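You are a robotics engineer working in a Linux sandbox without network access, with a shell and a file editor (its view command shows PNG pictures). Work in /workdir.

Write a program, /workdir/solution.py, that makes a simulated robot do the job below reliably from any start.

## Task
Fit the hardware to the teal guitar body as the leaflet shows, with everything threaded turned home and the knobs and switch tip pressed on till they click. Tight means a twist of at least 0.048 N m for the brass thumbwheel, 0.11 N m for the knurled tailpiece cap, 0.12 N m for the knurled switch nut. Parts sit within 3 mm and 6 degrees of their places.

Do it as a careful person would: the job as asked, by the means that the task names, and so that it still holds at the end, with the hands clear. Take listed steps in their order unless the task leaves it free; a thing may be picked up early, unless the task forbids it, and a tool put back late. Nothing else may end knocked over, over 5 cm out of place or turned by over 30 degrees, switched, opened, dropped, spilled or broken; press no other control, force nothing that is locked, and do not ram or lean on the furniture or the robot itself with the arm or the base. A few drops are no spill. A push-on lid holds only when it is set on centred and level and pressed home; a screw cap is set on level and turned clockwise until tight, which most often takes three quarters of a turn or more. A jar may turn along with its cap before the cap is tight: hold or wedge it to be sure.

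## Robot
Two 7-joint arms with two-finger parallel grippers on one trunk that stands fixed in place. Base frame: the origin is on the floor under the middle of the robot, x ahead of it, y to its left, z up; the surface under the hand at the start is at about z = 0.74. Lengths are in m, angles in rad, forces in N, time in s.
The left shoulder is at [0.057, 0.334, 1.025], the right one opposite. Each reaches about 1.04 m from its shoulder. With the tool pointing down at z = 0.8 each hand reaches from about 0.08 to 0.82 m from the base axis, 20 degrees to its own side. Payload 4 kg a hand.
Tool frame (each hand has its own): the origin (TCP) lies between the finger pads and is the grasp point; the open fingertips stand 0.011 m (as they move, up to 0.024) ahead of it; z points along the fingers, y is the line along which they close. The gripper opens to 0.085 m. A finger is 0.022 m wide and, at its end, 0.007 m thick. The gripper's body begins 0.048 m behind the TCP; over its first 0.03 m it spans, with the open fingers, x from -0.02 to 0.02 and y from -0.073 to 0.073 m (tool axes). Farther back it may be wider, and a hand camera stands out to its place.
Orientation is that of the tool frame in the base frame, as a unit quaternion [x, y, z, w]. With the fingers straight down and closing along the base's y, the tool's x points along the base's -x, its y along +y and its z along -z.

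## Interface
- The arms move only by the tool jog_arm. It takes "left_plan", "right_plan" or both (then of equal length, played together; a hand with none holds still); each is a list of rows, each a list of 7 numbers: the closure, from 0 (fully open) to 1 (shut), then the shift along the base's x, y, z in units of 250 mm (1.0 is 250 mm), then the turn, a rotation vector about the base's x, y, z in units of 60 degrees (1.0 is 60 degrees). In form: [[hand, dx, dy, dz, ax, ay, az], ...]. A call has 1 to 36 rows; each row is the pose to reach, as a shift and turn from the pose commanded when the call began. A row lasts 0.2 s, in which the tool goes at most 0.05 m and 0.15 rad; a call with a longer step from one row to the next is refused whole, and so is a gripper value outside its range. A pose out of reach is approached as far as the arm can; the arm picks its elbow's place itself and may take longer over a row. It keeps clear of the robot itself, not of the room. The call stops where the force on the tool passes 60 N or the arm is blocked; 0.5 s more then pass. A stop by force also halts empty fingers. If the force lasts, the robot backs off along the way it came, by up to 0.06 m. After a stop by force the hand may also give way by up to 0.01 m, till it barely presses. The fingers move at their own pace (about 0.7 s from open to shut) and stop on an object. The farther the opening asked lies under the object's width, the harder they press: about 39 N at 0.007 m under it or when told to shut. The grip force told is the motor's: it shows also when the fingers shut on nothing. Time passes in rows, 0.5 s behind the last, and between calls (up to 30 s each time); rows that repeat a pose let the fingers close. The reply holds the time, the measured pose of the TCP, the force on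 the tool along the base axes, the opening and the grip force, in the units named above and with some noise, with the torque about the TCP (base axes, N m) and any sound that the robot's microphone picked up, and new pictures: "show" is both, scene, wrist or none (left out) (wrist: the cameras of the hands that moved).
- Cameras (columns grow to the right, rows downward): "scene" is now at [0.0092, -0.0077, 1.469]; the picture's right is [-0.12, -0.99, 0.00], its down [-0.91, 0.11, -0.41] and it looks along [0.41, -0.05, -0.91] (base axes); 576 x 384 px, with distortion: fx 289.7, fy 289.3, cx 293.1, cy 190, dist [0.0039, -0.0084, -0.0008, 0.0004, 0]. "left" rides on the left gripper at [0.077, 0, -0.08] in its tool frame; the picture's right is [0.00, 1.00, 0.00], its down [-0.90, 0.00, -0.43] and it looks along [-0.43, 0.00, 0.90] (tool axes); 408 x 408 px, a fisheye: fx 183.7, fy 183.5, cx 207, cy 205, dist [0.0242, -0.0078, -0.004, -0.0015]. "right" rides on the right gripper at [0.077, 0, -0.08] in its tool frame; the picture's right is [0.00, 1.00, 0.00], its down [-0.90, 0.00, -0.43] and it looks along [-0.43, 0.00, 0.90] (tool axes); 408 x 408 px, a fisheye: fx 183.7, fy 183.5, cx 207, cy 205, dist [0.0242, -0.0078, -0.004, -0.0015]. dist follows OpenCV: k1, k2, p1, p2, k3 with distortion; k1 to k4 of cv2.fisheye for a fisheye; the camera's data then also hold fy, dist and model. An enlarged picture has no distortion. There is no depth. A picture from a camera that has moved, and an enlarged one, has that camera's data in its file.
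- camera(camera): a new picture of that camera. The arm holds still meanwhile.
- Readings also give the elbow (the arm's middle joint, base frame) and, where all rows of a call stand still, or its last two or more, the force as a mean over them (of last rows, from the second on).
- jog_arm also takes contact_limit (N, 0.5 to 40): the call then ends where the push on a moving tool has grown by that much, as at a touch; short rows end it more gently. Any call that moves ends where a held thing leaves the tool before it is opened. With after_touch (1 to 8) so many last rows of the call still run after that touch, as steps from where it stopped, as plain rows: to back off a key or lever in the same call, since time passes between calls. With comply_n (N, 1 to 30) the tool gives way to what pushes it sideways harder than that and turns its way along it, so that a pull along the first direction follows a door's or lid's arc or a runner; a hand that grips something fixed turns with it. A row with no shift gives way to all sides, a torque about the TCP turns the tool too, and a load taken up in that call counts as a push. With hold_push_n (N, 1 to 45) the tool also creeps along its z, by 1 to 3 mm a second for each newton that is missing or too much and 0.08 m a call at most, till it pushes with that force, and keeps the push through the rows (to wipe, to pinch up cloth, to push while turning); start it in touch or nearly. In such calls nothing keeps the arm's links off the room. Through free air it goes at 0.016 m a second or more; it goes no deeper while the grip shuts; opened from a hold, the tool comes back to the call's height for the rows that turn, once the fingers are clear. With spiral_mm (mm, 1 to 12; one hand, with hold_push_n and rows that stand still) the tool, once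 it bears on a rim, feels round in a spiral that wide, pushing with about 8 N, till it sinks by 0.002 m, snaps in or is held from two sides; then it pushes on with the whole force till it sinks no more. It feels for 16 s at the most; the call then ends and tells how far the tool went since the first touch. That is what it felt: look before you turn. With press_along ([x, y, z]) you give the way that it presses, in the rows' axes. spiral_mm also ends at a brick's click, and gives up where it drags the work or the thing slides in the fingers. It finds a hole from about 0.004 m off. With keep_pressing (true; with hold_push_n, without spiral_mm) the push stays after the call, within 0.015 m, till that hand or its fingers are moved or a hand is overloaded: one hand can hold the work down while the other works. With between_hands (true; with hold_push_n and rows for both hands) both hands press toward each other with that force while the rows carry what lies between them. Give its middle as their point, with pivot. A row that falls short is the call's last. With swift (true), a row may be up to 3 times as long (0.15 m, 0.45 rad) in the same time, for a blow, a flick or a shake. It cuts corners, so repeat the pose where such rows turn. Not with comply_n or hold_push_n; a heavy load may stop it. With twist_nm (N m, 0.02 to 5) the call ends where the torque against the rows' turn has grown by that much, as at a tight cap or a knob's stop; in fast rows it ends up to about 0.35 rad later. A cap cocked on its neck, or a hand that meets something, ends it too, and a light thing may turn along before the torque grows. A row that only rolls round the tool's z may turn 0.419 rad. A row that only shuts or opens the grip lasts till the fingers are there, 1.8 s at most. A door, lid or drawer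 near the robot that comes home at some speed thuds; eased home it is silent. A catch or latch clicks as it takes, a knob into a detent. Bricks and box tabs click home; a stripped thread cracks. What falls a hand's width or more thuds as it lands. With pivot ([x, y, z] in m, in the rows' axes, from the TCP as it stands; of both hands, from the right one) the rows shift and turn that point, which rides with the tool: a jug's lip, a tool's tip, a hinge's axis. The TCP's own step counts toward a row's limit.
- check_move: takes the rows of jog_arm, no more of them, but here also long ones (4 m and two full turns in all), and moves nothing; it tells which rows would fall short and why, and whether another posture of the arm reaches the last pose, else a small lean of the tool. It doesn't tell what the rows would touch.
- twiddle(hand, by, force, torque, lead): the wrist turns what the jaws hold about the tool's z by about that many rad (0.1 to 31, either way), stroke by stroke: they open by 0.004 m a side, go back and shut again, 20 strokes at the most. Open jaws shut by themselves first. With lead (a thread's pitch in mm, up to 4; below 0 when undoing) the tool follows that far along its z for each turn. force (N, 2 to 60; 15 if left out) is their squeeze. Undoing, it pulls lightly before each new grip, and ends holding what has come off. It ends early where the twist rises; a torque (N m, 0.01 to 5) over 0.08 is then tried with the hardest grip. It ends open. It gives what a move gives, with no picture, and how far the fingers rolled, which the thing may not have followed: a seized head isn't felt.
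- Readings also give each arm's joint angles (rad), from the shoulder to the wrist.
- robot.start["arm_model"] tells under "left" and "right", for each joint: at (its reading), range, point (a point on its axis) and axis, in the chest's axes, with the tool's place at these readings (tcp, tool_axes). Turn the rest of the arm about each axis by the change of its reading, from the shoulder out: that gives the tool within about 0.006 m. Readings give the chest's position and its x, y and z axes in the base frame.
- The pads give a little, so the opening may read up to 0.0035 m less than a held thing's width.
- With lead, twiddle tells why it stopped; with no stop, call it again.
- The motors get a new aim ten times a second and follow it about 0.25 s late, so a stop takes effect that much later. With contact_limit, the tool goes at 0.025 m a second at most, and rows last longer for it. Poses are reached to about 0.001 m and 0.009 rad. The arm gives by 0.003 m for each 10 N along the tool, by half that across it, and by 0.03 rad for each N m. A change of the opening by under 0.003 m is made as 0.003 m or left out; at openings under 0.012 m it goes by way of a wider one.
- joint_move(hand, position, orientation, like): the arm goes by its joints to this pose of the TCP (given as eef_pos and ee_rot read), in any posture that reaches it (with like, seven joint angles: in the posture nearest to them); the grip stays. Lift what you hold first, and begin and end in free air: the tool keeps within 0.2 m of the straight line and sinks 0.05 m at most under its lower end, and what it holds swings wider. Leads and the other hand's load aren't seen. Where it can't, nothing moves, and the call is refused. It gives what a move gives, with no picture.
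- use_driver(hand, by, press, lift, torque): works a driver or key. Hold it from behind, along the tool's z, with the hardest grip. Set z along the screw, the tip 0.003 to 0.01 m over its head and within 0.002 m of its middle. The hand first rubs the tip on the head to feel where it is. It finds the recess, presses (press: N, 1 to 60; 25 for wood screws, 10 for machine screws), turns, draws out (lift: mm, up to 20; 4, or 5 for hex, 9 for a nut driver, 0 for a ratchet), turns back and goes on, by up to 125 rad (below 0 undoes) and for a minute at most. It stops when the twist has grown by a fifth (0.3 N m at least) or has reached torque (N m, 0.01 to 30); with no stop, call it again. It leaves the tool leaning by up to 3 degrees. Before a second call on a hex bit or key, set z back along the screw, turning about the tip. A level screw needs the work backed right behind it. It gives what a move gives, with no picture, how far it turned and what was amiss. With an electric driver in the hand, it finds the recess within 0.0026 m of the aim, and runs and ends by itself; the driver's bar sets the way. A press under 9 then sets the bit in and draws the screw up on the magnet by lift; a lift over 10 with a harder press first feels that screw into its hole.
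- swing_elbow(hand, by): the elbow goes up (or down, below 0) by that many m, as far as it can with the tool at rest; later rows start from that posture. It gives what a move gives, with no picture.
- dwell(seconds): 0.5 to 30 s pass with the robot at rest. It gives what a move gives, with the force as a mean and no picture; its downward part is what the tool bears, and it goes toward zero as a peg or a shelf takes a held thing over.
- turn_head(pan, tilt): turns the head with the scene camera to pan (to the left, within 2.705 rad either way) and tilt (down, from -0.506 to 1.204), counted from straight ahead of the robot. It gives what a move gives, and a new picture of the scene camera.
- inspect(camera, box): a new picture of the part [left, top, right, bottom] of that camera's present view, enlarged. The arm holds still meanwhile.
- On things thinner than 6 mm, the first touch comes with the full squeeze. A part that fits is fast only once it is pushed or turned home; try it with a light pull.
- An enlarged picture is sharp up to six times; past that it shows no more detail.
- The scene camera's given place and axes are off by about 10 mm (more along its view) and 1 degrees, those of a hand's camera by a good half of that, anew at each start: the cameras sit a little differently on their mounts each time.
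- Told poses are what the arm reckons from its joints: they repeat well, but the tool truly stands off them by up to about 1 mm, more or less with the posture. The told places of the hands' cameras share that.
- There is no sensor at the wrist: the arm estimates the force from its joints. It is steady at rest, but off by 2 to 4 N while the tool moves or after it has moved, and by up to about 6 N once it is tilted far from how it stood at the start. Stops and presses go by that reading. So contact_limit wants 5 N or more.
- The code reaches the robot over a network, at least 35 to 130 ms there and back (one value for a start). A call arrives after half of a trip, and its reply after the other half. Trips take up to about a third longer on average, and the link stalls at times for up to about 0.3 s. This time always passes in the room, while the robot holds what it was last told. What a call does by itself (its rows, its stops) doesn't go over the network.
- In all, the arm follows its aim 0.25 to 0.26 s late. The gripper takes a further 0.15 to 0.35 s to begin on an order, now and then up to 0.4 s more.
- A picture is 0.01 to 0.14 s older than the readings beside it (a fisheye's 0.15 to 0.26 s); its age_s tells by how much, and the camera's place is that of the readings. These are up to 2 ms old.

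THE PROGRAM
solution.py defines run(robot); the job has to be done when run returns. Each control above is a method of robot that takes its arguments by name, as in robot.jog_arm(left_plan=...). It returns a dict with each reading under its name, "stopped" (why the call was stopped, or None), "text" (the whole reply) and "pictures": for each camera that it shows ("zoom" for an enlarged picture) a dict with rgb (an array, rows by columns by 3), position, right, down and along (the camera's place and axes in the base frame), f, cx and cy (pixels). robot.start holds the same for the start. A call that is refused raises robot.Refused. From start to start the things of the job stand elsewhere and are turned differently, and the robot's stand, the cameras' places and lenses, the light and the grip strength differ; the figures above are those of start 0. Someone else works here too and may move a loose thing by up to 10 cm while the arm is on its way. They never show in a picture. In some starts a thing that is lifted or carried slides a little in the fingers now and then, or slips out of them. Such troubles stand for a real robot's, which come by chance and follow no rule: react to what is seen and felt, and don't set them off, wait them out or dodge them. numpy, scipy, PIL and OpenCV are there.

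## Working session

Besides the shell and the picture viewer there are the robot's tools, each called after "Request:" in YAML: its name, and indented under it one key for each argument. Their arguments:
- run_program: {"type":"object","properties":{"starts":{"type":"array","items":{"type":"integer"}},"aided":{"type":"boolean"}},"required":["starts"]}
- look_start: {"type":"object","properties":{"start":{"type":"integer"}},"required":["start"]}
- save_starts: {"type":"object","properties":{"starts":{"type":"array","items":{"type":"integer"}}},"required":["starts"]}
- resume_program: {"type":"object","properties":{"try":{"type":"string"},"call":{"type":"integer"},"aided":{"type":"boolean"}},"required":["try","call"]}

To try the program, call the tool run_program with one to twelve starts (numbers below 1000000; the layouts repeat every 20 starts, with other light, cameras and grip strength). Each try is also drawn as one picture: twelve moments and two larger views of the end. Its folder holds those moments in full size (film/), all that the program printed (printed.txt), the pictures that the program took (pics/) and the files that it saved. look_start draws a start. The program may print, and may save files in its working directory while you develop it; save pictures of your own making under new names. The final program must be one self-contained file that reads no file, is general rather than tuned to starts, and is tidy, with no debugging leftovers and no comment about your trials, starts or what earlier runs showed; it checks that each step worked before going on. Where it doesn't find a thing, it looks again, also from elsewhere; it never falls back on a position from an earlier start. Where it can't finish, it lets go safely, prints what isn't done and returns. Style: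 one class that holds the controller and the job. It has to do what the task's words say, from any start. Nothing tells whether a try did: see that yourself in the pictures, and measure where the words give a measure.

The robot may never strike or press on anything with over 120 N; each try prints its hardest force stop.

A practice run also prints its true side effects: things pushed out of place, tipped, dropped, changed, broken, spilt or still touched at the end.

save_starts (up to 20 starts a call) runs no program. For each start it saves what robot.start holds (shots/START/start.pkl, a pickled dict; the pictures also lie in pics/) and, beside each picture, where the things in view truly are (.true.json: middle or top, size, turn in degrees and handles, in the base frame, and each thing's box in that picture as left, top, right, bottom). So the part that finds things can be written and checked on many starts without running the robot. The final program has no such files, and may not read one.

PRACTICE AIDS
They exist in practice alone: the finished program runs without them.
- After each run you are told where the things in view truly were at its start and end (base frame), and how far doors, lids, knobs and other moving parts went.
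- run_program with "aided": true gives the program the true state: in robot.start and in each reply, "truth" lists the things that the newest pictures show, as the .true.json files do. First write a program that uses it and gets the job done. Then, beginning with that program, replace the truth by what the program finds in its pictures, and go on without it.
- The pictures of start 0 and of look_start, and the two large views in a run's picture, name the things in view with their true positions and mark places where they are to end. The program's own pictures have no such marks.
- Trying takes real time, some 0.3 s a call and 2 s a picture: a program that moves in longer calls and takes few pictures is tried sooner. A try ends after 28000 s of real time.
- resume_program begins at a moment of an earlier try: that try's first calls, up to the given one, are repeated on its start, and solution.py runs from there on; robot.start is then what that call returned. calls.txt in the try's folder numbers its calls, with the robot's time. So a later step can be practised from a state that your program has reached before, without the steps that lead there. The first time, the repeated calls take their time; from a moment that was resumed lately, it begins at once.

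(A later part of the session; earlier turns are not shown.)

```bash
cd /workdir; cat src/see.py src/grasp.py
```

```text
    # ------------------------------------------------------------ looking

    def camera(self, hand):
        return self.tool(hand) @ CAMERA_MOUNT @ inverse(self.correction[hand])

    def look(self, hand, points=None, margin=8.0):
        """A picture from a hand's camera at rest, enlarged to the points if any are given."""
        if self.state["time"] - self.moved_at < 0.4:
            self.rest()
        if points is None:
            picture = self.call("camera", camera=hand)["pictures"][hand]
        else:
            seen, size = apply(inverse(self.camera(hand)), np.atleast_2d(points)), np.array(self.fisheye[hand].size)
            pixels = np.clip(project(self.fisheye[hand], seen), 0, size)
            pad = margin * self.fisheye[hand].fx / np.linalg.norm(seen, axis=1).min()
            half = np.clip(np.ptp(pixels, axis=0).max() / 2 + pad, 34, 140)
            middle = np.clip((pixels.min(axis=0) + pixels.max(axis=0)) / 2, half, size - half)
            box = [int(round(v)) for v in (*(middle - half), *(middle + half))]
            picture = self.call("inspect", camera=hand, box=box)["pictures"]["zoom"]
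        image, grain = prepare(picture["rgb"])
        told = camera_pose(picture)
        tool = told @ inverse(CAMERA_MOUNT)
        change = tool[:3, 3] - self.tool(hand)[:3, 3]
        self.bias[hand] += change
        self.aim[hand] = shift(*change) @ self.aim[hand]
        return Record(stop=self.moved_at, told=told, tool=tool, camera=told @ inverse(self.correction[hand]),
                      width=self.width(hand), lens=lens_of(picture), rgb=picture["rgb"], image=image, grain=grain)

    def station(self, hand, eye, yaw=0.0, lean=0.0):
        """Takes a hand's camera to `eye`, or as near as there is reach and room."""
        T = upright((0, 0, 0), yaw, lean)
        T = within_reach(hand, placed(T, np.array(eye, float) - apply(T, CAMERA_MOUNT[:3, 3])), 700)
        self.travel(hand, within_reach(hand, self.raised(hand, T, 15), 720))

    def views_round(self, hand, points, yaw, margin=8.0):
        """Enlarged views of some points from two places, the tool pointing down with that yaw."""
        middle, views = (points.min(axis=0) + points.max(axis=0)) / 2, []
        for offset in ((-28, 50, 190), (12, -50, 190)):
            self.station(hand, middle + apply(spin(z=yaw), offset), yaw)
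            views.append(self.look(hand, points, margin))
        return views

    def glimpse_body(self, view):
        """Lays the body's outline over what is teal in a wide picture: its pose and how well it fits."""
        cell, camera = 4.0, view.camera
        x, y = np.meshgrid(np.arange(100, 1000, cell), np.arange(-600, 600, cell), indexing="ij")
        pixels = project(view.lens, apply(inverse(camera), np.dstack([x, y, np.full(x.shape, self.table + 38)])))
        r, g, b = (sample(view.image, pixels) + 3).transpose(2, 0, 1)
        teal = np.clip((g / r - 1.15) / 0.25, 0, 1) * (b < 1.2 * g) * in_frame(view.lens, pixels)
        best = 0.0, None
        for yaw in np.radians(np.arange(0, 360, 3)):
            corners = apply(spin(z=yaw), np.c_[OUTLINE, 0 * OUTLINE[:, 0]])[:, 1::-1] / cell + 65
            shape = cv2.fillPoly(np.zeros((131, 131), np.float32), [np.int32(corners * 16)], 1.0, shift=4)
            template = (2 * shape - cv2.dilate(shape, np.ones((11, 11), np.uint8))) / shape.sum()
            match = cv2.filter2D(teal.astype(np.float32), -1, template, borderType=cv2.BORDER_CONSTANT)
            i = np.unravel_index(match.argmax(), match.shape)
            if match[i] > best[0]:
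                best = match[i], shift(x[i], y[i], self.table + BODY_HEIGHT) @ spin(z=yaw)
        return best

    def find_body(self, hand):
        for eye in ((480, 40, 1150), (420, 200, 1180), (420, -120, 1180), (620, 40, 1180)):
            self.station(hand, eye)
            share, T = self.glimpse_body(self.look(hand))
            if share > 0.55:
                return self.move_body(T)
        raise Setback("the guitar body wasn't found")

    def calibrate(self, hand):
        """Finds how the camera truly sits on the hand, from its own fingers and from the body's fittings."""
        fingers, views = [], []
        stops = (((55, -60, 230), 0.0, 85), ((110, 110, 290), 0.0, 50), ((-20, 50, 200), -0.9 * SIDE[hand], 16))
        for i, (eye, yaw, width) in enumerate(stops):
            self.open_to(hand, width)
            self.station(hand, apply(self.body, eye), yaw)
            self.rest(1.0)
            points, tangents = finger_edges(self.width(hand))
            view = self.look(hand, apply(self.tool(hand), points), 12)
            fingers.append(Record(view=view, points=points, tangents=tangents, chain=["camera", inverse(CAMERA_MOUNT)]))
            for x, y, half in ((0, -105, 72), (-40, 5, 72), (-45, 122, 82)):
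                views.append((self.look(hand, apply(self.body, (x, y, 0)), half), f"stop {i}"))
        priors = {"camera": (np.eye(4), [8] * 3 + [0.012] * 3)}
        found = {"camera": best_move(fingers, {"camera": np.eye(4)}, "camera", [np.eye(4)], lattice(15, 15, 18, 1.5), 1.0)}
        found = adjust(fingers, found, priors, (2, 1.5, 1, 0.7, 0.5))
        self.correction[hand] = found["camera"]

        def sightings():
            for view, _ in views:
                view.camera = view.told @ inverse(found["camera"])
            seen = [sight(view, BODY, found["body"], step=2.0) for view, _ in views]
            for s, (view, stop) in zip(seen, views):
                s.chain = ["camera", inverse(view.told), stop, "body"]
            return seen

        found.update({stop: np.eye(4) for _, stop in views}, body=self.body)
        turns = [spin(z=a) for a in np.radians(np.arange(-4.5, 4.6, 1.5))]
        found["body"] = best_move(sightings(), found, "body", turns, lattice(15, 15, 6, 3.0), 2.0)
        priors["body"] = (found["body"], [5, 5, 5, 1e-4, 1e-4, 0.05])
        found = adjust(fingers + sightings(), found, priors, (5, 4, 3, 2, 2, 1.5))
        priors.update({stop: (np.eye(4), [0.1] * 3 + [1e-6] * 3) for _, stop in views})
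        seen = sightings()
        found = adjust(fingers + seen, found, priors, (1.5, 1, 0.7, 0.5, 0.5))
        self.note("calibrated", hand, twist_of(found["camera"]) * [1, 1, 1, 200, 200, 200], twist_of(found["body"]), support(fingers, found), support(seen, found), [found[f"stop {i}"][:3, 3] for i in range(3)])
        if min(support(fingers, found), support(seen, found)) < 0.35:
            raise Setback(f"the {hand} camera couldn't be calibrated")
        self.correction[hand], self.body = found["camera"], found["body"]
        self.table = self.body[2, 3] - BODY_HEIGHT

    def move_body(self, T):
        """Takes a new pose for the body, and for all that is fitted to it."""
        for seat in self.seats:
            if seat.part:
                seat.part.pose = T @ inverse(self.body) @ seat.part.pose
        self.body = T

    def fitted(self, skip=None):
        return [(seat.kind.solids, seat.part.pose) for seat in self.seats if seat.part and seat is not skip]

    def fit_body(self, views, spot, radius, search, others=()):
        """The body's pose as the things round one spot on it give it, and how well the views bear it out."""
        centre = self.body @ shift(*spot[:2])
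        things = [(BODY, self.body)] + (self.fitted() if radius > 100 else [])

        def sightings(at):
            moved = at @ inverse(centre)
            covers = [(solids, moved @ T) for solids, T in self.fitted()]
            seen = []
            for view, (solids, T) in itertools.product(views, things):
                s = sight(view, solids, moved @ T, ("body", inverse(centre) @ T), 1.0 + radius // 100,
                          [*others, *covers] if solids is BODY else [*others, (BODY, moved @ self.body)])
                near = np.linalg.norm(apply(inverse(centre) @ T, s.points)[:, :2], axis=1) < radius
                s.points, s.tangents = s.points[near], s.tangents[near]
                seen.append(s)
            return seen

        seen, coarse = sightings(centre), search > 8
        turns = [spin(z=a) for a in np.radians(np.arange(-4.5, 4.6, 1.5) if coarse else [0])]
        start = best_move(seen, {"body": centre}, "body", turns, lattice(search, search, 0, 2 if coarse else 0.5), 1.5 if coarse else 0.3)
        priors = {"body": (start, [3, 3, 0.7, 1e-5, 1e-5, 0.03 if coarse else 0.003])}
        found = adjust(seen, {"body": start}, priors, (3, 2, 1.5) if coarse else (1.5, 1))
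        seen = sightings(found["body"])
        found = adjust(seen, found, priors, (1, 0.7, 0.5))
        return found["body"] @ inverse(centre) @ self.body, support(seen, found)

    def refind_body(self, hand):
        self.find_body(hand)
        views = []
        for eye in ((55, -60, 290), (20, 90, 290)):
            self.station(hand, apply(self.body, eye))
            views += [self.look(hand, apply(self.body, (-30, y, 0)), 105) for y in (-70, 100)]
        body, fit = self.fit_body(views, np.zeros(2), 250, 16)
        self.note("body refound", twist_of(body), fit)
        self.show("body", views, [(BODY, body)])
        if fit < 0.3:
            raise Setback("the guitar body wasn't made out")
        self.move_body(body)

    def survey(self, hand, low, high, height=370.0):
        """Enlarged pictures of a rectangle of the bench from three places above it."""
        counts = np.ceil((high - low) / 175 - 0.05).astype(int)
        size, views = (high - low) / counts, []
        for offset in ((0.055, -0.26), (0.055, 0.26), (-0.16, 0)):
            self.station(hand, (*((low + high) / 2 + height * np.array(offset)), self.table + height))
            for cell in np.ndindex(*counts):
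                corners = [(*(low + size * np.add(cell, c)), self.table + 12) for c in np.ndindex(2, 2)]
                views.append(self.look(hand, corners, 3))
        return views

    def side_of(self, hand):
        """The stretch of bench beside the body that holds a hand's parts."""
        near, far = (200, 510) if hand == "left" else (-545, -215)
        return self.body[:2, 3] + (-200, near), self.body[:2, 3] + (315, far)

    def floors(self, spot=None):
        over_body = spot is not None and cv2.pointPolygonTest(
            np.float32(OUTLINE), tuple(apply(inverse(self.body), (*spot[:2], 0))[:2]), True) > -130
        return [self.table, self.table + BOARD_HEIGHT] + [self.body[2, 3]] * over_body

    def possible(self, kind, T):
        """Whether a part could be there: borne by something, in nothing else, and not taken for one there before."""
        filling, middle = filling_of(kind, T), middle_of(kind, T)
        taken = inside(FITTINGS, apply(inverse(self.body), filling), 0.5) * 2.5
        for part in self.parts:
            if part.pose is not None:
                taken += inside(part.kind.solids, apply(inverse(part.pose), filling), 0.5)
        errors = sum(other is kind and norm(middle - spot) < 5 for other, spot in self.mirages)
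        return taken.mean() < 0.25 and errors < 2 and self.headroom([outline_of(kind, T)], [3]).min() < 11

    def seek(self, views, low, high, parts, floors):
        """Gives those parts their poses that a survey shows."""
        chart = chart_of(views, low - 15, high + 15, self.table + 14)
        for found in find_parts(chart, views, [part.kind for part in parts], floors, self.possible):
            part = next(part for part in parts if part.kind is found.kind and part.pose is None)
            part.pose = found.pose
            self.note("found", part.kind.name, middle_of(part.kind, part.pose), "tilt", math.degrees(tilt_of(part.pose)), "fit", found.support)
        return chart

    def take_stock(self, hand):
        """Finds the board, the parts and the rag on one side."""
        low, high = self.side_of(hand)
        self.open_to(hand, FULL_OPEN)
        views = self.survey(hand, low, high)
        board, fit = find_board(chart_of(views, low - 15, high + 15, self.table + 14), views, self.table)
        if fit < 0.3:
            raise Setback(f"the {hand} board wasn't found")
        self.boards[hand] = placed(board, (*board[:2, 3], self.table))
        self.fixtures += find_rag(views, low, high + (150, 0), self.table)
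        self.seek(views, low, high, [part for part in self.parts if part.kind.hand == hand and part.pose is None], self.floors())
        self.show("stock", views, [(p.kind.solids, p.pose) for p in self.parts if p.pose is not None and p.kind.hand == hand])

    def search(self, hand, part):
        """Looks for a part round where it was last seen, then farther, then all over."""
        centre, height = self.body[:2, 3], 370 - 30 * (part.misses % 3)
        areas = [(*self.side_of(hand), height), (centre + (-200, -20), centre + (230, 230), height),
                 (centre + (-200, -230), centre + (230, 20), height)]
        if part.last_seen is not None:
            areas = [(part.last_seen[:2] - r, part.last_seen[:2] + r, h) for r, h in ((80, 270), (170, 340))] + areas
        for low, high, height in areas:
            views = self.survey(hand, low, high, height)
            self.seek(views, low, high, [part], self.floors((low + high) / 2))
            self.show("search", views, [(part.kind.solids, part.pose)] * (part.pose is not None))
            if part.pose is not None:
                return
        part.misses += 1
        raise Setback(f"the {part.kind.name} wasn't found")

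    # ------------------------------------------------------------ picking up and setting down

    def plan_grasp(self, hand, part):
        return self.choose(hand, grasps_of(part.kind, part.pose), part)

    def lose(self, part):
        if part.pose is not None:
            part.last_seen = middle_of(part.kind, part.pose)
        part.pose = None

    def locate(self, part, views, search):
        """Brings a loose part's pose up to date from close views, or gives it up as lost."""
        kind, floors = part.kind, floors_for(part.kind, self.floors(part.pose[:3, 3]))
        centre = shift(*middle_of(kind, part.pose))
        link = inverse(centre) @ part.pose
        seen = [sight(view, kind.solids, part.pose, ("thing", link), 2.0) for view in views]
        turns = [spin(z=a) for a in np.radians(np.arange(-12, 13, 3) if tilt_of(link) > 0.3 or not kind.round else [0])]
        moved = best_move(seen, {"thing": centre}, "thing", turns, lattice(search, search, 2, 1.0), 0.8) @ link
        near = [z for z in floors if abs(z - outline_of(kind, part.pose)[:, 2].min()) < 12] or floors
        pose, fit = max((settle(kind, T, views, near) for T in (part.pose, moved)), key=lambda found: found[1])
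        self.note("examined", kind.name, middle_of(kind, pose), middle_of(kind, pose) - centre[:3, 3], "tilt", math.degrees(tilt_of(pose)), "fit", fit, "colour", off_colour(kind, colour_of(kind, pose, views)))
        self.show("examine", views, [(kind.solids, pose)])
        if fit - 0.25 * off_colour(kind, colour_of(kind, pose, views)) < 0.5:
            self.mirages.append((kind, centre[:3, 3]))
            part.misses += 1
            self.lose(part)
            raise Setback(f"the {kind.name} isn't where it was expected")
        part.pose = self.as_it_fell(kind, pose)

    def as_it_fell(self, kind, T):
        """The pose of a part that is the same upside down: top up, or away from the board that it has tipped off."""
        away = T[:3, 3] - self.boards[kind.hand][:3, 3]
        return righted(kind, T, UP + 0.3 * away / norm(away))

    def pick(self, hand, part):
        """Takes up a loose part. Tells whether it is held so that it can go straight to its place."""
        kind = part.kind
        grasp = self.plan_grasp(hand, part)
        yaw = split_yaw(grasp.tool)[0] if grasp and part.misses % 2 == 0 else easy_yaw(hand, part.pose[:3, 3]) + 0.8 * math.sin(2 * part.misses)
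        self.open_to(hand, grasp.widths[0] if grasp else FULL_OPEN)
        views = self.views_round(hand, outline_of(kind, part.pose), yaw, 12)
        self.locate(part, views, 9)
        grasp = self.plan_grasp(hand, part)
        if grasp is None:
            part.misses += 1
            raise Setback(f"there is no room for the fingers at the {kind.name}")
        self.open_to(hand, grasp.widths[0])
        depth = tip_reach(grasp.widths[1]) - outline_of(kind, inverse(grasp.tool) @ part.pose)[:, 2].min()
        self.travel(hand, self.raised(hand, grasp.tool @ shift(z=-depth - 7), 3, 2))
        views.append(self.look(hand, outline_of(kind, part.pose), 10))
        pose, fit = fit_part(kind, part.pose, views, abs(math.sin(2 * tilt_of(part.pose))) < 0.02, (1.5, 1.2, 1, 0.7, 0.5))
        last = support([sight(views[-1], kind.solids, pose)], {"thing": pose})
        self.note("hover", middle_of(kind, pose) - middle_of(kind, part.pose), "fit", fit, last, "yaw, tip", split_yaw(grasp.tool), "cost", grasp.cost, grasp.widths, grasp.direct, "depth", depth)
        self.show("hover", views[-1:], [(kind.solids, pose)])
        if last < 0.35:
            part.misses += 1
            raise Setback(f"the {kind.name} has moved")
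        goal, part.pose = pose @ inverse(part.pose) @ grasp.tool, pose
        short = self.feel(hand, goal, 4)
        if short > max(min(depth / 3, 3), 1.8):
            part.misses += 1
            raise Setback(f"the fingers met something above the {kind.name}")
        self.grip(hand, grasp.widths[1] - 6 if kind is PAD else 0)
        self.note("gripped", self.width(hand), self.state[hand + "_grasp_force"], "short", short, twist_of(inverse(goal) @ self.tool(hand)) * [1, 1, 1, 57, 57, 57])
        part.in_hand, part.span = between_pads(kind, inverse(self.tool(hand)) @ pose), grasp.widths[1]
        self.held[hand], part.pose, part.last_seen = part, None, middle_of(kind, pose)
        if not self.holding(hand):
            part.misses += 1
            raise Setback(f"the fingers missed the {kind.name}")
        self.move(hand, shift(z=18) @ self.aim[hand], pace=0.3)
        if abs(pose[2, 3] - self.table - BOARD_HEIGHT - STAND_HEIGHT) < 2 and kind.height < 7:
            self.fixtures.append(prism(apply(pose, kind.outline * (0.8, 0.8, 0))))
        return grasp.direct

    def fit_held(self, hand, view):
        """Finds how a part truly sits in the fingers. Tells how far that is from what was thought."""
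        part = self.held[hand]
        kind, centre = part.kind, shift(*middle_of(part.kind, part.in_hand))
        link = inverse(centre) @ part.in_hand

        def sighting(at):
            return [sight(view, kind.solids, view.tool @ at @ link, (view.tool, "held", link), 1.0)]

        def fitted(start, spread):
            found = {"held": start}
            for reaches in ((2, 1.5), (1, 0.7, 0.5)):
                seen = sighting(found["held"])
                found = adjust(seen, found, {"held": (start, np.array(spread))}, reaches)
            return found["held"] @ link, support(seen, found)

        yaw = 1e-4 if kind.round else 0.005
        in_hand, fit = fitted(centre, [1, 0.3, 0.3, 0.003, 0.02, yaw])
        turns = [spin(y=a) for a in np.radians(np.arange(-40, 41, 5 if kind.round else 2.5))]
        slid = best_move(sighting(centre), {"held": centre}, "held", turns, lattice(14, 0, 10, 1.0), 0.6)
        slid, slid_fit = fitted(slid, [3, 0.5, 3, 0.01, 0.1, 2 * yaw])
        self.note("in hand", middle_of(kind, in_hand) - centre[:3, 3], np.degrees(turn_of(in_hand @ inverse(part.in_hand))), fit, "| slid", middle_of(kind, slid) - centre[:3, 3], np.degrees(turn_of(slid @ inverse(part.in_hand))), slid_fit, "w", self.width(hand))
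        if slid_fit > fit + 0.06:
            in_hand, fit = slid, slid_fit
        self.show("held", [view], [(kind.solids, view.tool @ in_hand)])
        if fit < 0.45:
            raise Setback(f"the {kind.name} wasn't made out in the fingers")
        change = np.linalg.norm(outline_of(kind, in_hand) - outline_of(kind, part.in_hand), axis=1).max()
        part.in_hand = in_hand
        return change

    def let_go(self, hand, gap=4.0):
        part = self.held[hand]
        part.pose = self.tool(hand) @ part.in_hand
        self.grip(hand, part.span + 2 * gap)
        self.held[hand] = None
        self.back_off(hand)

    def set_down(self, hand):
        """Puts the held part on a free spot of its board, as nearly upright as the hand can lean."""
        part, board = self.held[hand], self.boards[hand]
        kind, floor = part.kind, board[2, 3] + BOARD_HEIGHT
        plan = landing(kind, part.in_hand, part.span)
        turn = np.cross(plan.up, -UP)
        level = DOWN @ pose(turn=turn * math.acos(-plan.up[2]) / max(norm(turn), 1e-9))
        lying = level @ part.in_hand
        level = shift(*-middle_of(kind, lying)[:2], plan.fall - outline_of(kind, lying)[:, 2].min()) @ level
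        spots = apply(board, lattice(120, 60, 0, 20.0) + (0, 0, BOARD_HEIGHT + 1))
        free = (self.headroom(list(spots[:, None]), kind.half[0] + np.arange(5, 50, 10)) > 0).sum(axis=0)
        costs = 3.0 * (5 - free) + 30 * (free == 0) + np.linalg.norm(spots - board[:3, 3], axis=1) / 60
        options = []
        for i, yaw in itertools.product(costs.argsort()[:16], np.arange(24) * math.pi / 12):
            tool = shift(*spots[i, :2], floor) @ spin(z=yaw) @ level
            turned = abs(wrap(heading((tool @ part.in_hand)[:3, 2]) - easy_yaw(hand, spots[i])))
            options.append(Record(tool=tool, widths=(part.span + 3,), cost=costs[i] + 2 * turned * (plan.tilt > kind.rights)))
        spot = self.choose(hand, options)
        if spot is None:
            raise Setback(f"there is no room to set the {kind.name} down")
        self.note("setting down", kind.name, "lean", math.degrees(math.acos(-plan.up[2])), "tilt", plan.tilt, "fall", plan.fall, "yaw, tip", split_yaw(spot.tool), spot.tool[:3, 3], "cost", spot.cost)
        self.travel(hand, self.raised(hand, shift(z=14) @ spot.tool, 10, 2))
        short = self.feel(hand, shift(z=-1.5) @ spot.tool, 2)
        self.note("touched down", short, self.state[hand + "_joint angles"], self.width(hand))
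        self.let_go(hand, 1.6 if abs(plan.up[1]) > 0.3 else 4)
        tilt = 0 if plan.tilt <= kind.rights else min(kind.rests, key=lambda rest: abs(rest - plan.tilt))
        part.pose = lying_level(kind, part.pose, tilt, floor)
```

```bash
cd /workdir; cat src/job.py devtail.py src/end.py
```

```text
    # ------------------------------------------------------------ setting in place

    def place_of(self, seat):
        """A seat's pose on the bench. A ring goes round its pickup wherever in the cavity that sits."""
        place = self.body @ seat.pose
        if seat.kind is RING:
            for under in self.seats:
                if under.part and under.kind in (BLACK, SILVER) and (under.pose[:2, 3] == seat.pose[:2, 3]).all():
                    turn = wrap(heading((inverse(place) @ under.part.pose)[:3, 0]), math.pi)
                    place = placed(place @ spin(z=turn), (*middle_of(under.kind, under.part.pose)[:2], place[2, 3]))
        return place

    def plan_entry(self, hand, seat, angles=None):
        """The tool's pose when it lets the held part go on its seat, turned to leave the hand most room."""
        part, options = self.held[hand], []
        skin, laid = gripper_skin(part.span), shift(z=seat.rest - seat.pose[2, 3]) @ self.place_of(seat)
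        for angle in angles or np.arange(0, 2 * math.pi, math.pi / 12 if part.kind.round else math.pi):
            tool = laid @ spin(z=angle) @ inverse(part.in_hand)
            above = max(self.body[2, 3] + 0.5 - apply(tool, skin)[:, 2].min(), 0)
            if above < max(seat.entry - seat.rest - 2, 0.5) and tool[2, 2] < -0.85:
                options.append(Record(tool=shift(z=above) @ tool, widths=(part.span + 8, part.span), angle=angle,
                                      foot=seat.rest + above, cost=0))
        entry = self.choose(hand, options)
        if entry is None:
            raise Setback(f"the {part.kind.name} can't go on as it is held")
        return entry

    def sight_seat(self, views, seat, search, carried=()):
        """Brings the body's pose, and that of a pickup in the seat, up to date. Tells whether the views bear it out."""
        spot = seat.pose[:3, 3]
        body, fit = self.fit_body(views, spot, 60, search, carried)
        self.note("target", apply(body, spot) - apply(self.body, spot), math.degrees(turn_of(body @ inverse(self.body))[2]), "fit", fit)
        self.show("target", views[-2:], [(BODY, body)])
        if fit < 0.4:
            return False
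        self.move_body(body)
        for under in self.seats:
            if seat.kind is RING and under.part and under.kind in (BLACK, SILVER) and (under.pose[:2, 3] == spot[:2]).all():
                under.part.pose, fit = fit_part(under.kind, under.part.pose, views, True, others=[(BODY, body), *carried])
                self.note("pickup", twist_of(inverse(self.body @ under.pose) @ under.part.pose), fit)
        return True

    def line_up(self, hand, seat):
        """Brings the held part over its seat, with both in one picture. Gives the plan for lowering it."""
        kind, spot = seat.kind, seat.pose[:3, 3]
        corners = [(x * kind.half[0], y * kind.half[1], z) for x in (-1, 1) for y in (-1, 1) for z in (0, seat.entry)]
        for attempt in range(2):
            if attempt:
                self.refind_body(hand)
            entry, region = self.plan_entry(hand, seat), apply(self.body @ shift(*spot[:2]), corners)
            views = self.views_round(hand, region, split_yaw(entry.tool)[0], 10)
            if self.sight_seat(views, seat, 5):
                break
        else:
            raise Setback(f"the place for the {kind.name} wasn't made out")
        top = max([seat.entry] + [s.z[-1] for s in FITTINGS if norm(s.at - spot[:2]) < 3])
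        for attempt in range(4):
            entry = self.plan_entry(hand, seat, None if attempt else [entry.angle])
            self.travel(hand, shift(z=top + 9 - entry.foot) @ entry.tool)
            part = self.held[hand]
            view = self.look(hand, np.vstack([region, outline_of(kind, self.tool(hand) @ part.in_hand)]), 8)
            if self.fit_held(hand, view) < 2.5:
                if not self.sight_seat(views + [view], seat, 0, [(kind.solids, view.tool @ part.in_hand)]):
                    raise Setback("the body has moved")
                return self.plan_entry(hand, seat, [entry.angle])
        raise Setback(f"the {kind.name} keeps shifting in the fingers")

    def circle(self, hand, radius):
        """Rubs the held part round on what it stands on, so that it can slip in."""
        centre = self.aim[hand]
        rows = [shift(radius * min(i / 3, 1) * math.cos(i * 0.7), radius * min(i / 3, 1) * math.sin(i * 0.7), -3) @ centre for i in range(12)]
        self.jog(hand, rows + [shift(z=-3) @ centre, shift(z=-1) @ centre])

    def insert(self, hand, seat, entry):
        """Lowers the held part onto its seat, feeling round for the way in where it catches, and lets it go."""
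        self.move(hand, shift(z=seat.entry + 3 - entry.foot) @ entry.tool, pace=0.15)
        self.note("over entry", twist_of(inverse(entry.tool) @ self.tool(hand)) * [1, 1, 1, 57, 57, 57], "yaw", split_yaw(entry.tool)[0])
        shallow = seat.entry - entry.foot < 2
        for radius in (0, 1.2, 2.0, 2.8, 3.6):
            if radius:
                self.circle(hand, radius)
            self.feel(hand, placed(self.aim[hand], (*self.aim[hand][:2, 3], entry.tool[2, 3] - 2)), 1.8)
            foot = entry.foot + self.tool(hand)[2, 3] - entry.tool[2, 3]
            self.note("lowered", radius, "foot", foot, "wanted", entry.foot, self.tool(hand)[:2, 3] - entry.tool[:2, 3], self.state[hand + "_ft_force"], self.width(hand))
            entered = foot < (entry.foot + 1.5 if shallow else seat.entry - 1.3)
            if entered and (radius or (foot < entry.foot + 1.8 and not shallow)):
                break
        if not entered or not self.holding(hand):
            raise Setback(f"the {seat.kind.name} didn't go on")
        part = self.held[hand]
        self.let_go(hand)
        if seat.rest > seat.pose[2, 3]:
            part.pose = placed(self.body, (*part.pose[:2, 3], self.body[2, 3] + seat.rest))
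        else:
            part.pose = self.place_of(seat) @ spin(z=entry.angle)
        seat.part, seat.fast = part, seat.rest == seat.pose[2, 3]

    # ------------------------------------------------------------ making fast

    def screw(self, hand, seat):
        """Turns a threaded part down in long light strokes, then tightens it till the wrist feels the twist."""
        part, span = seat.part, seat.kind.span
        spot = (*part.pose[:2, 3], self.body[2, 3] + seat.tips + tip_reach(span))
        centre = upright(spot, easy_yaw(hand, spot))
        self.open_to(hand, span + 8)
        self.travel(hand, self.raised(hand, centre, 3, 2))
        if self.feel(hand, centre, 4) > 2:
            raise Setback(f"the fingers didn't get round the {seat.kind.name}")
        loose, light = self.closure[hand], 1 - (span - 3.5) / FULL_OPEN
        rolls = [(a, 0, loose) for a in np.linspace(0.4, 2.4, 6)] + [(2.4, 0, light), (2.4, -1, light)]
        rolls += [(a, -1, light) for a in np.linspace(2.0, -2.4, 12)] + [(-2.4, -1, loose), (-2.4, 0, loose)]
        rolls += [(a, 0, loose) for a in np.linspace(-2.0, 0, 6)]
        for _ in range(5 if part.misses == 0 or part.pose[2, 3] > self.body[2, 3] + seat.rest - 1 else 0):
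            start = self.aim[hand]
            stopped = self.jog(hand, [start @ shift(z=-down) @ spin(z=-a) for a, down, _ in rolls], [grip for *_, grip in rolls])
            self.note("strokes", stopped, self.tool(hand)[:3, 3] - centre[:3, 3], self.state[hand + "_joint angles"][6], self.state[hand + "_ft_force"])
            if stopped:
                raise Setback(f"turning the {seat.kind.name} was stopped: {stopped}")
        part.pose = placed(part.pose, (*part.pose[:2, 3], self.body[2, 3] + seat.pose[2, 3]))
        stops = 0
        for _ in range(6):
            stopped = self.act("twiddle", hand=hand, by=8.0, force=15, torque=seat.twist, lead=0.3) or ""
            self.aim[hand] = self.tool(hand)
            stops = stops + 1 if "twist" in stopped else 0
            if stops == 2:
                break
        self.open_to(hand, span + 9)
        self.back_off(hand, 35)
        if stops < 2:
            raise Setback(f"the {seat.kind.name} didn't come tight")

    def press(self, hand, seat):
        """Pushes a knob or the tip on with the shut fingertips till it clicks."""
        part = seat.part
        spot = (*part.pose[:2, 3], self.body[2, 3] + seat.pose[2, 3] + seat.kind.height + tip_reach(0))
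        home = upright(spot, split_yaw(self.aim[hand])[0])
        self.travel(hand, self.raised(hand, home, 6, 12))
        self.grip(hand, 0)
        clicks = self.clicks
        self.feel(hand, shift(z=-3) @ home, 2)
        self.note("touched top", self.tool(hand)[2, 3] - home[2, 3])
        for depth in (11, 4, 4, 4, 4, 4):
            stopped = self.jog(hand, [shift(z=-min(2.5 * i, depth)) @ self.aim[hand] for i in range(1, depth // 2 + 2)])
            self.note("pressed", self.tool(hand)[2, 3] - home[2, 3], self.state[hand + "_ft_force"], self.clicks - clicks, stopped)
            if stopped or self.clicks > clicks or self.state[hand + "_ft_force"][2] > 40:
                break
        sunk = self.tool(hand)[2, 3] < home[2, 3] - 0.3
        self.back_off(hand, 55)
        self.open_to(hand, 40)
        if self.clicks == clicks and not sunk:
            raise Setback(f"the {seat.kind.name} didn't click")
        part.pose = placed(part.pose, (*part.pose[:2, 3], self.body[2, 3] + seat.pose[2, 3]))

    def misplacement(self, seat, T):
        """How far off its place a part is, as a share of what is allowed."""
        off = inverse(self.body @ seat.pose) @ righted(seat.kind, T)
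        turned = 0 if seat.kind.round else wrap(heading(off[:3, 0]), math.pi)
        return max(norm(middle_of(seat.kind, off) - UP * seat.kind.height / 2) / 3, math.degrees(math.hypot(tilt_of(off), turned)) / 6)

    def check(self, hand, seat):
        """Looks whether a part sits in its place. One that doesn't counts as loose again."""
        part, kind = seat.part, seat.kind
        outline, yaw = outline_of(kind, part.pose), split_yaw(self.aim[hand])[0]
        self.open_to(hand, max(kind.span + 14, 40))
        self.station(hand, middle_of(kind, part.pose) + apply(spin(z=yaw), (45, 0, 160)), yaw)
        views = [self.look(hand, outline, 12)]
        others = [([BODY[0]] + RECESSES, self.body)] + self.fitted(seat)
        pose, fit = fit_part(kind, part.pose, views, True, others=others)
        self.note("checked", twist_of(inverse(self.body @ seat.pose) @ pose)[:3], self.misplacement(seat, pose), "fit", fit, "colour", off_colour(kind, colour_of(kind, pose, views)))
        self.show("check", views, [(kind.solids, pose)])
        if fit < 0.65 or self.misplacement(seat, pose) > 0.6:
            views += self.views_round(hand, outline, yaw, 25)
            body, body_fit = self.fit_body(views, seat.pose[:3, 3], 80, 4)
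            if body_fit > 0.5:
                self.move_body(body)
            pose, fit = settle(kind, part.pose, views, [self.body[2, 3] + seat.pose[2, 3]], others)
            self.note("checked again", twist_of(inverse(self.body @ seat.pose) @ pose) * [1, 1, 1, 57, 57, 57], self.misplacement(seat, pose), "fit", fit, body_fit)
            self.show("recheck", views, [(kind.solids, pose)])
        part.pose = pose
        if fit < 0.4 or self.misplacement(seat, pose) > 0.85:
            seat.part = None
            part.misses += 1
            raise Setback(f"the {kind.name} doesn't sit right")

    # ------------------------------------------------------------ the job

    def recover(self, hand):
        """Brings a hand out of a setback: clear of the work, with nothing between its fingers."""
        self.rest(1.5)
        part = self.held[hand]
        if part and not self.holding(hand):
            part.last_seen, self.held[hand] = middle_of(part.kind, self.tool(hand) @ part.in_hand), None
        if self.held[hand] is None:
            self.grip(hand, max(self.width(hand) + 6, part.span + 4 if part else 0))
        if self.headroom([apply(self.tool(hand), self.bulk(hand))], [10]).min() < 12 or part:
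            self.back_off(hand)
        if self.held[hand]:
            self.set_down(hand)

    def next_part(self, hand, kind):
        """A loose part of that kind: first one that has gone astray, else the easiest to take."""
        loose = [p for p in self.parts if p.kind is kind and not any(seat.part is p for seat in self.seats)]
        astray = [p for p in loose if p.last_seen is not None]
        known = [p for p in loose if p.pose is not None]
        part = min(astray or known or loose, key=lambda p: p.misses + (0 if p.pose is None else tilt_of(p.pose)))
        if part.pose is None:
            self.search(hand, part)
        return part

    def fit(self, hand, seat):
        """Takes a seat as far on toward done as it goes."""
        while seat.part is None:
            if self.pick(hand, self.next_part(hand, seat.kind)):
                self.insert(hand, seat, self.line_up(hand, seat))
            else:
                self.held[hand].misses += 2 * (self.held[hand].misses > 0)
                self.set_down(hand)
                return
        if not seat.fast:
            (self.press if seat.pressed else self.screw)(hand, seat)
            seat.fast = True
        self.check(hand, seat)
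        seat.done = True

    def persist(self, hand, step, done, attempts):
        """Repeats a step till it is done, recovering from each setback."""
        shaken = False
        for _ in range(attempts):
            try:
                if shaken:
                    self.recover(hand)
                shaken = False
                self.take_turn(hand)
                step()
            except Setback as setback:
                print(f"Setback: {setback}.")
                self.note("SETBACK", setback)
                shaken = True
            if not shaken and done():
                return True
        return False

    def get_ready(self, hand):
        if hand == HANDS[0]:
            self.find_body(hand)
        self.calibrate(hand)
        if not self.fixtures:
            self.station(hand, (*(self.body[:2, 3] + (40, 0)), self.table + 380), lean=-0.8)
            self.fixtures += find_leaflet(self.look(hand), self.body, self.table)
        self.take_stock(hand)

    def work(self):
        for hand in HANDS:
            if not self.persist(hand, lambda: self.get_ready(hand), lambda: True, 3):
                return
        for seat in self.seats:
            hand = seat.kind.hand
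            self.note("=====", seat.kind.name, self.seats.index(seat))
            if not self.persist(hand, lambda: self.fit(hand, seat), lambda: seat.done, 8):
                self.persist(hand, lambda: self.recover(hand), lambda: True, 2)

    def finish(self):
        """Takes both hands clear and tells what is left undone."""
        for hand in sorted(self.working):
            self.persist(hand, lambda: self.park(hand), lambda: True, 3)
        undone = [seat.kind.name for seat in self.seats if not seat.done]
        print("Not done: " + ", ".join(undone) + "." if undone else "All parts are fitted.")


import pickle, time, traceback
np.set_printoptions(precision=2, suppress=True, linewidth=220)
LOG = open('log.txt', 'w'); T0 = time.time(); SHOWN = []; CALLS = [0]
def pack(v): return {k: (vars(x) if k == 'lens' else x) for k, x in vars(v).items() if k not in ('image', 'field')}
def _note(self, *words):
    text = ' '.join(f'{w:.2f}' if isinstance(w, float) else f'{w[0]:.2f} {w[1]}' if isinstance(w, tuple) and len(w) == 2 and isinstance(w[1], np.ndarray) else str(w) for w in words)
    print(f"[{self.state['time']:.0f}s {time.time() - T0:.0f}r #{CALLS[0]}]", text, file=LOG, flush=True)
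def _show(self, tag, views, items):
    ims = []
    for v in views:
        im = np.ascontiguousarray(cv2.resize(v.rgb[:, :, ::-1], (408, 408)))
        for sol, T in items:
            for u in project(v.lens, apply(inverse(v.camera) @ T, sight(v, sol, T, step=2.0).points)) * 408 / np.array(v.lens.size):
                if abs(u).max() < 1e4: cv2.circle(im, (int(u[0] * 8), int(u[1] * 8)), 4, (255, 0, 255), -1, cv2.LINE_AA, 3)
        ims.append(im)
    name = f"{len(SHOWN):03d}_{tag}"; SHOWN.append(name)
    cv2.imwrite(name + '.jpg', np.hstack(ims), [1, 88])
    pickle.dump(dict(views=[{**pack(v), 'rgb': cv2.imencode('.jpg', v.rgb, [1, 97, cv2.IMWRITE_JPEG_SAMPLING_FACTOR, cv2.IMWRITE_JPEG_SAMPLING_FACTOR_444])[1]} for v in views], poses=[T for _, T in items], job=snapshot(self)), open(name + '.pkl', 'wb'))
    self.note('  ->', name)
def snapshot(j):
    P = {id(p): i for i, p in enumerate(j.parts)}
    return dict(correction=j.correction, bias=j.bias, aim=j.aim, closure=j.closure, table=j.table, body=j.body, boards=j.boards, fixtures=j.fixtures, working=j.working,
        held={h: P.get(id(p)) for h, p in j.held.items()}, parts=[{k: v for k, v in vars(p).items() if k != 'kind'} for p in j.parts],
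        seats=[(P.get(id(s.part)), s.fast, s.done) for s in j.seats], calls=CALLS[0], time=j.state['time'], mirages=[(k.name, s) for k, s in j.mirages])
def restore(j, d):
    for k in ('correction', 'bias', 'aim', 'closure', 'table', 'body', 'boards', 'fixtures', 'working'): setattr(j, k, d[k])
    for p, v in zip(j.parts, d['parts']): vars(p).update(v)
    j.held = {h: None if i is None else j.parts[i] for h, i in d['held'].items()}
    for s, (i, fast, done) in zip(j.seats, d['seats']): s.part, s.fast, s.done = None if i is None else j.parts[i], fast, done
    return j
def _reply(self, name):
    lines = [l for l in self.state['text'].split('chest axes')[-1].split('\n')[1:] if l and 'head pan' not in l and "force on the tool changed" not in l]
    if lines: self.note('   ', name, lines)
_call = GuitarJob.call
def _counted(self, name, **a):
    r = _call(self, name, **a); CALLS[0] += 1; return r
GuitarJob.note, GuitarJob.show, GuitarJob.note_reply, GuitarJob.call = _note, _show, _reply, _counted


def run(robot):
    job = GuitarJob(robot)
    job.work()
    job.finish()
```

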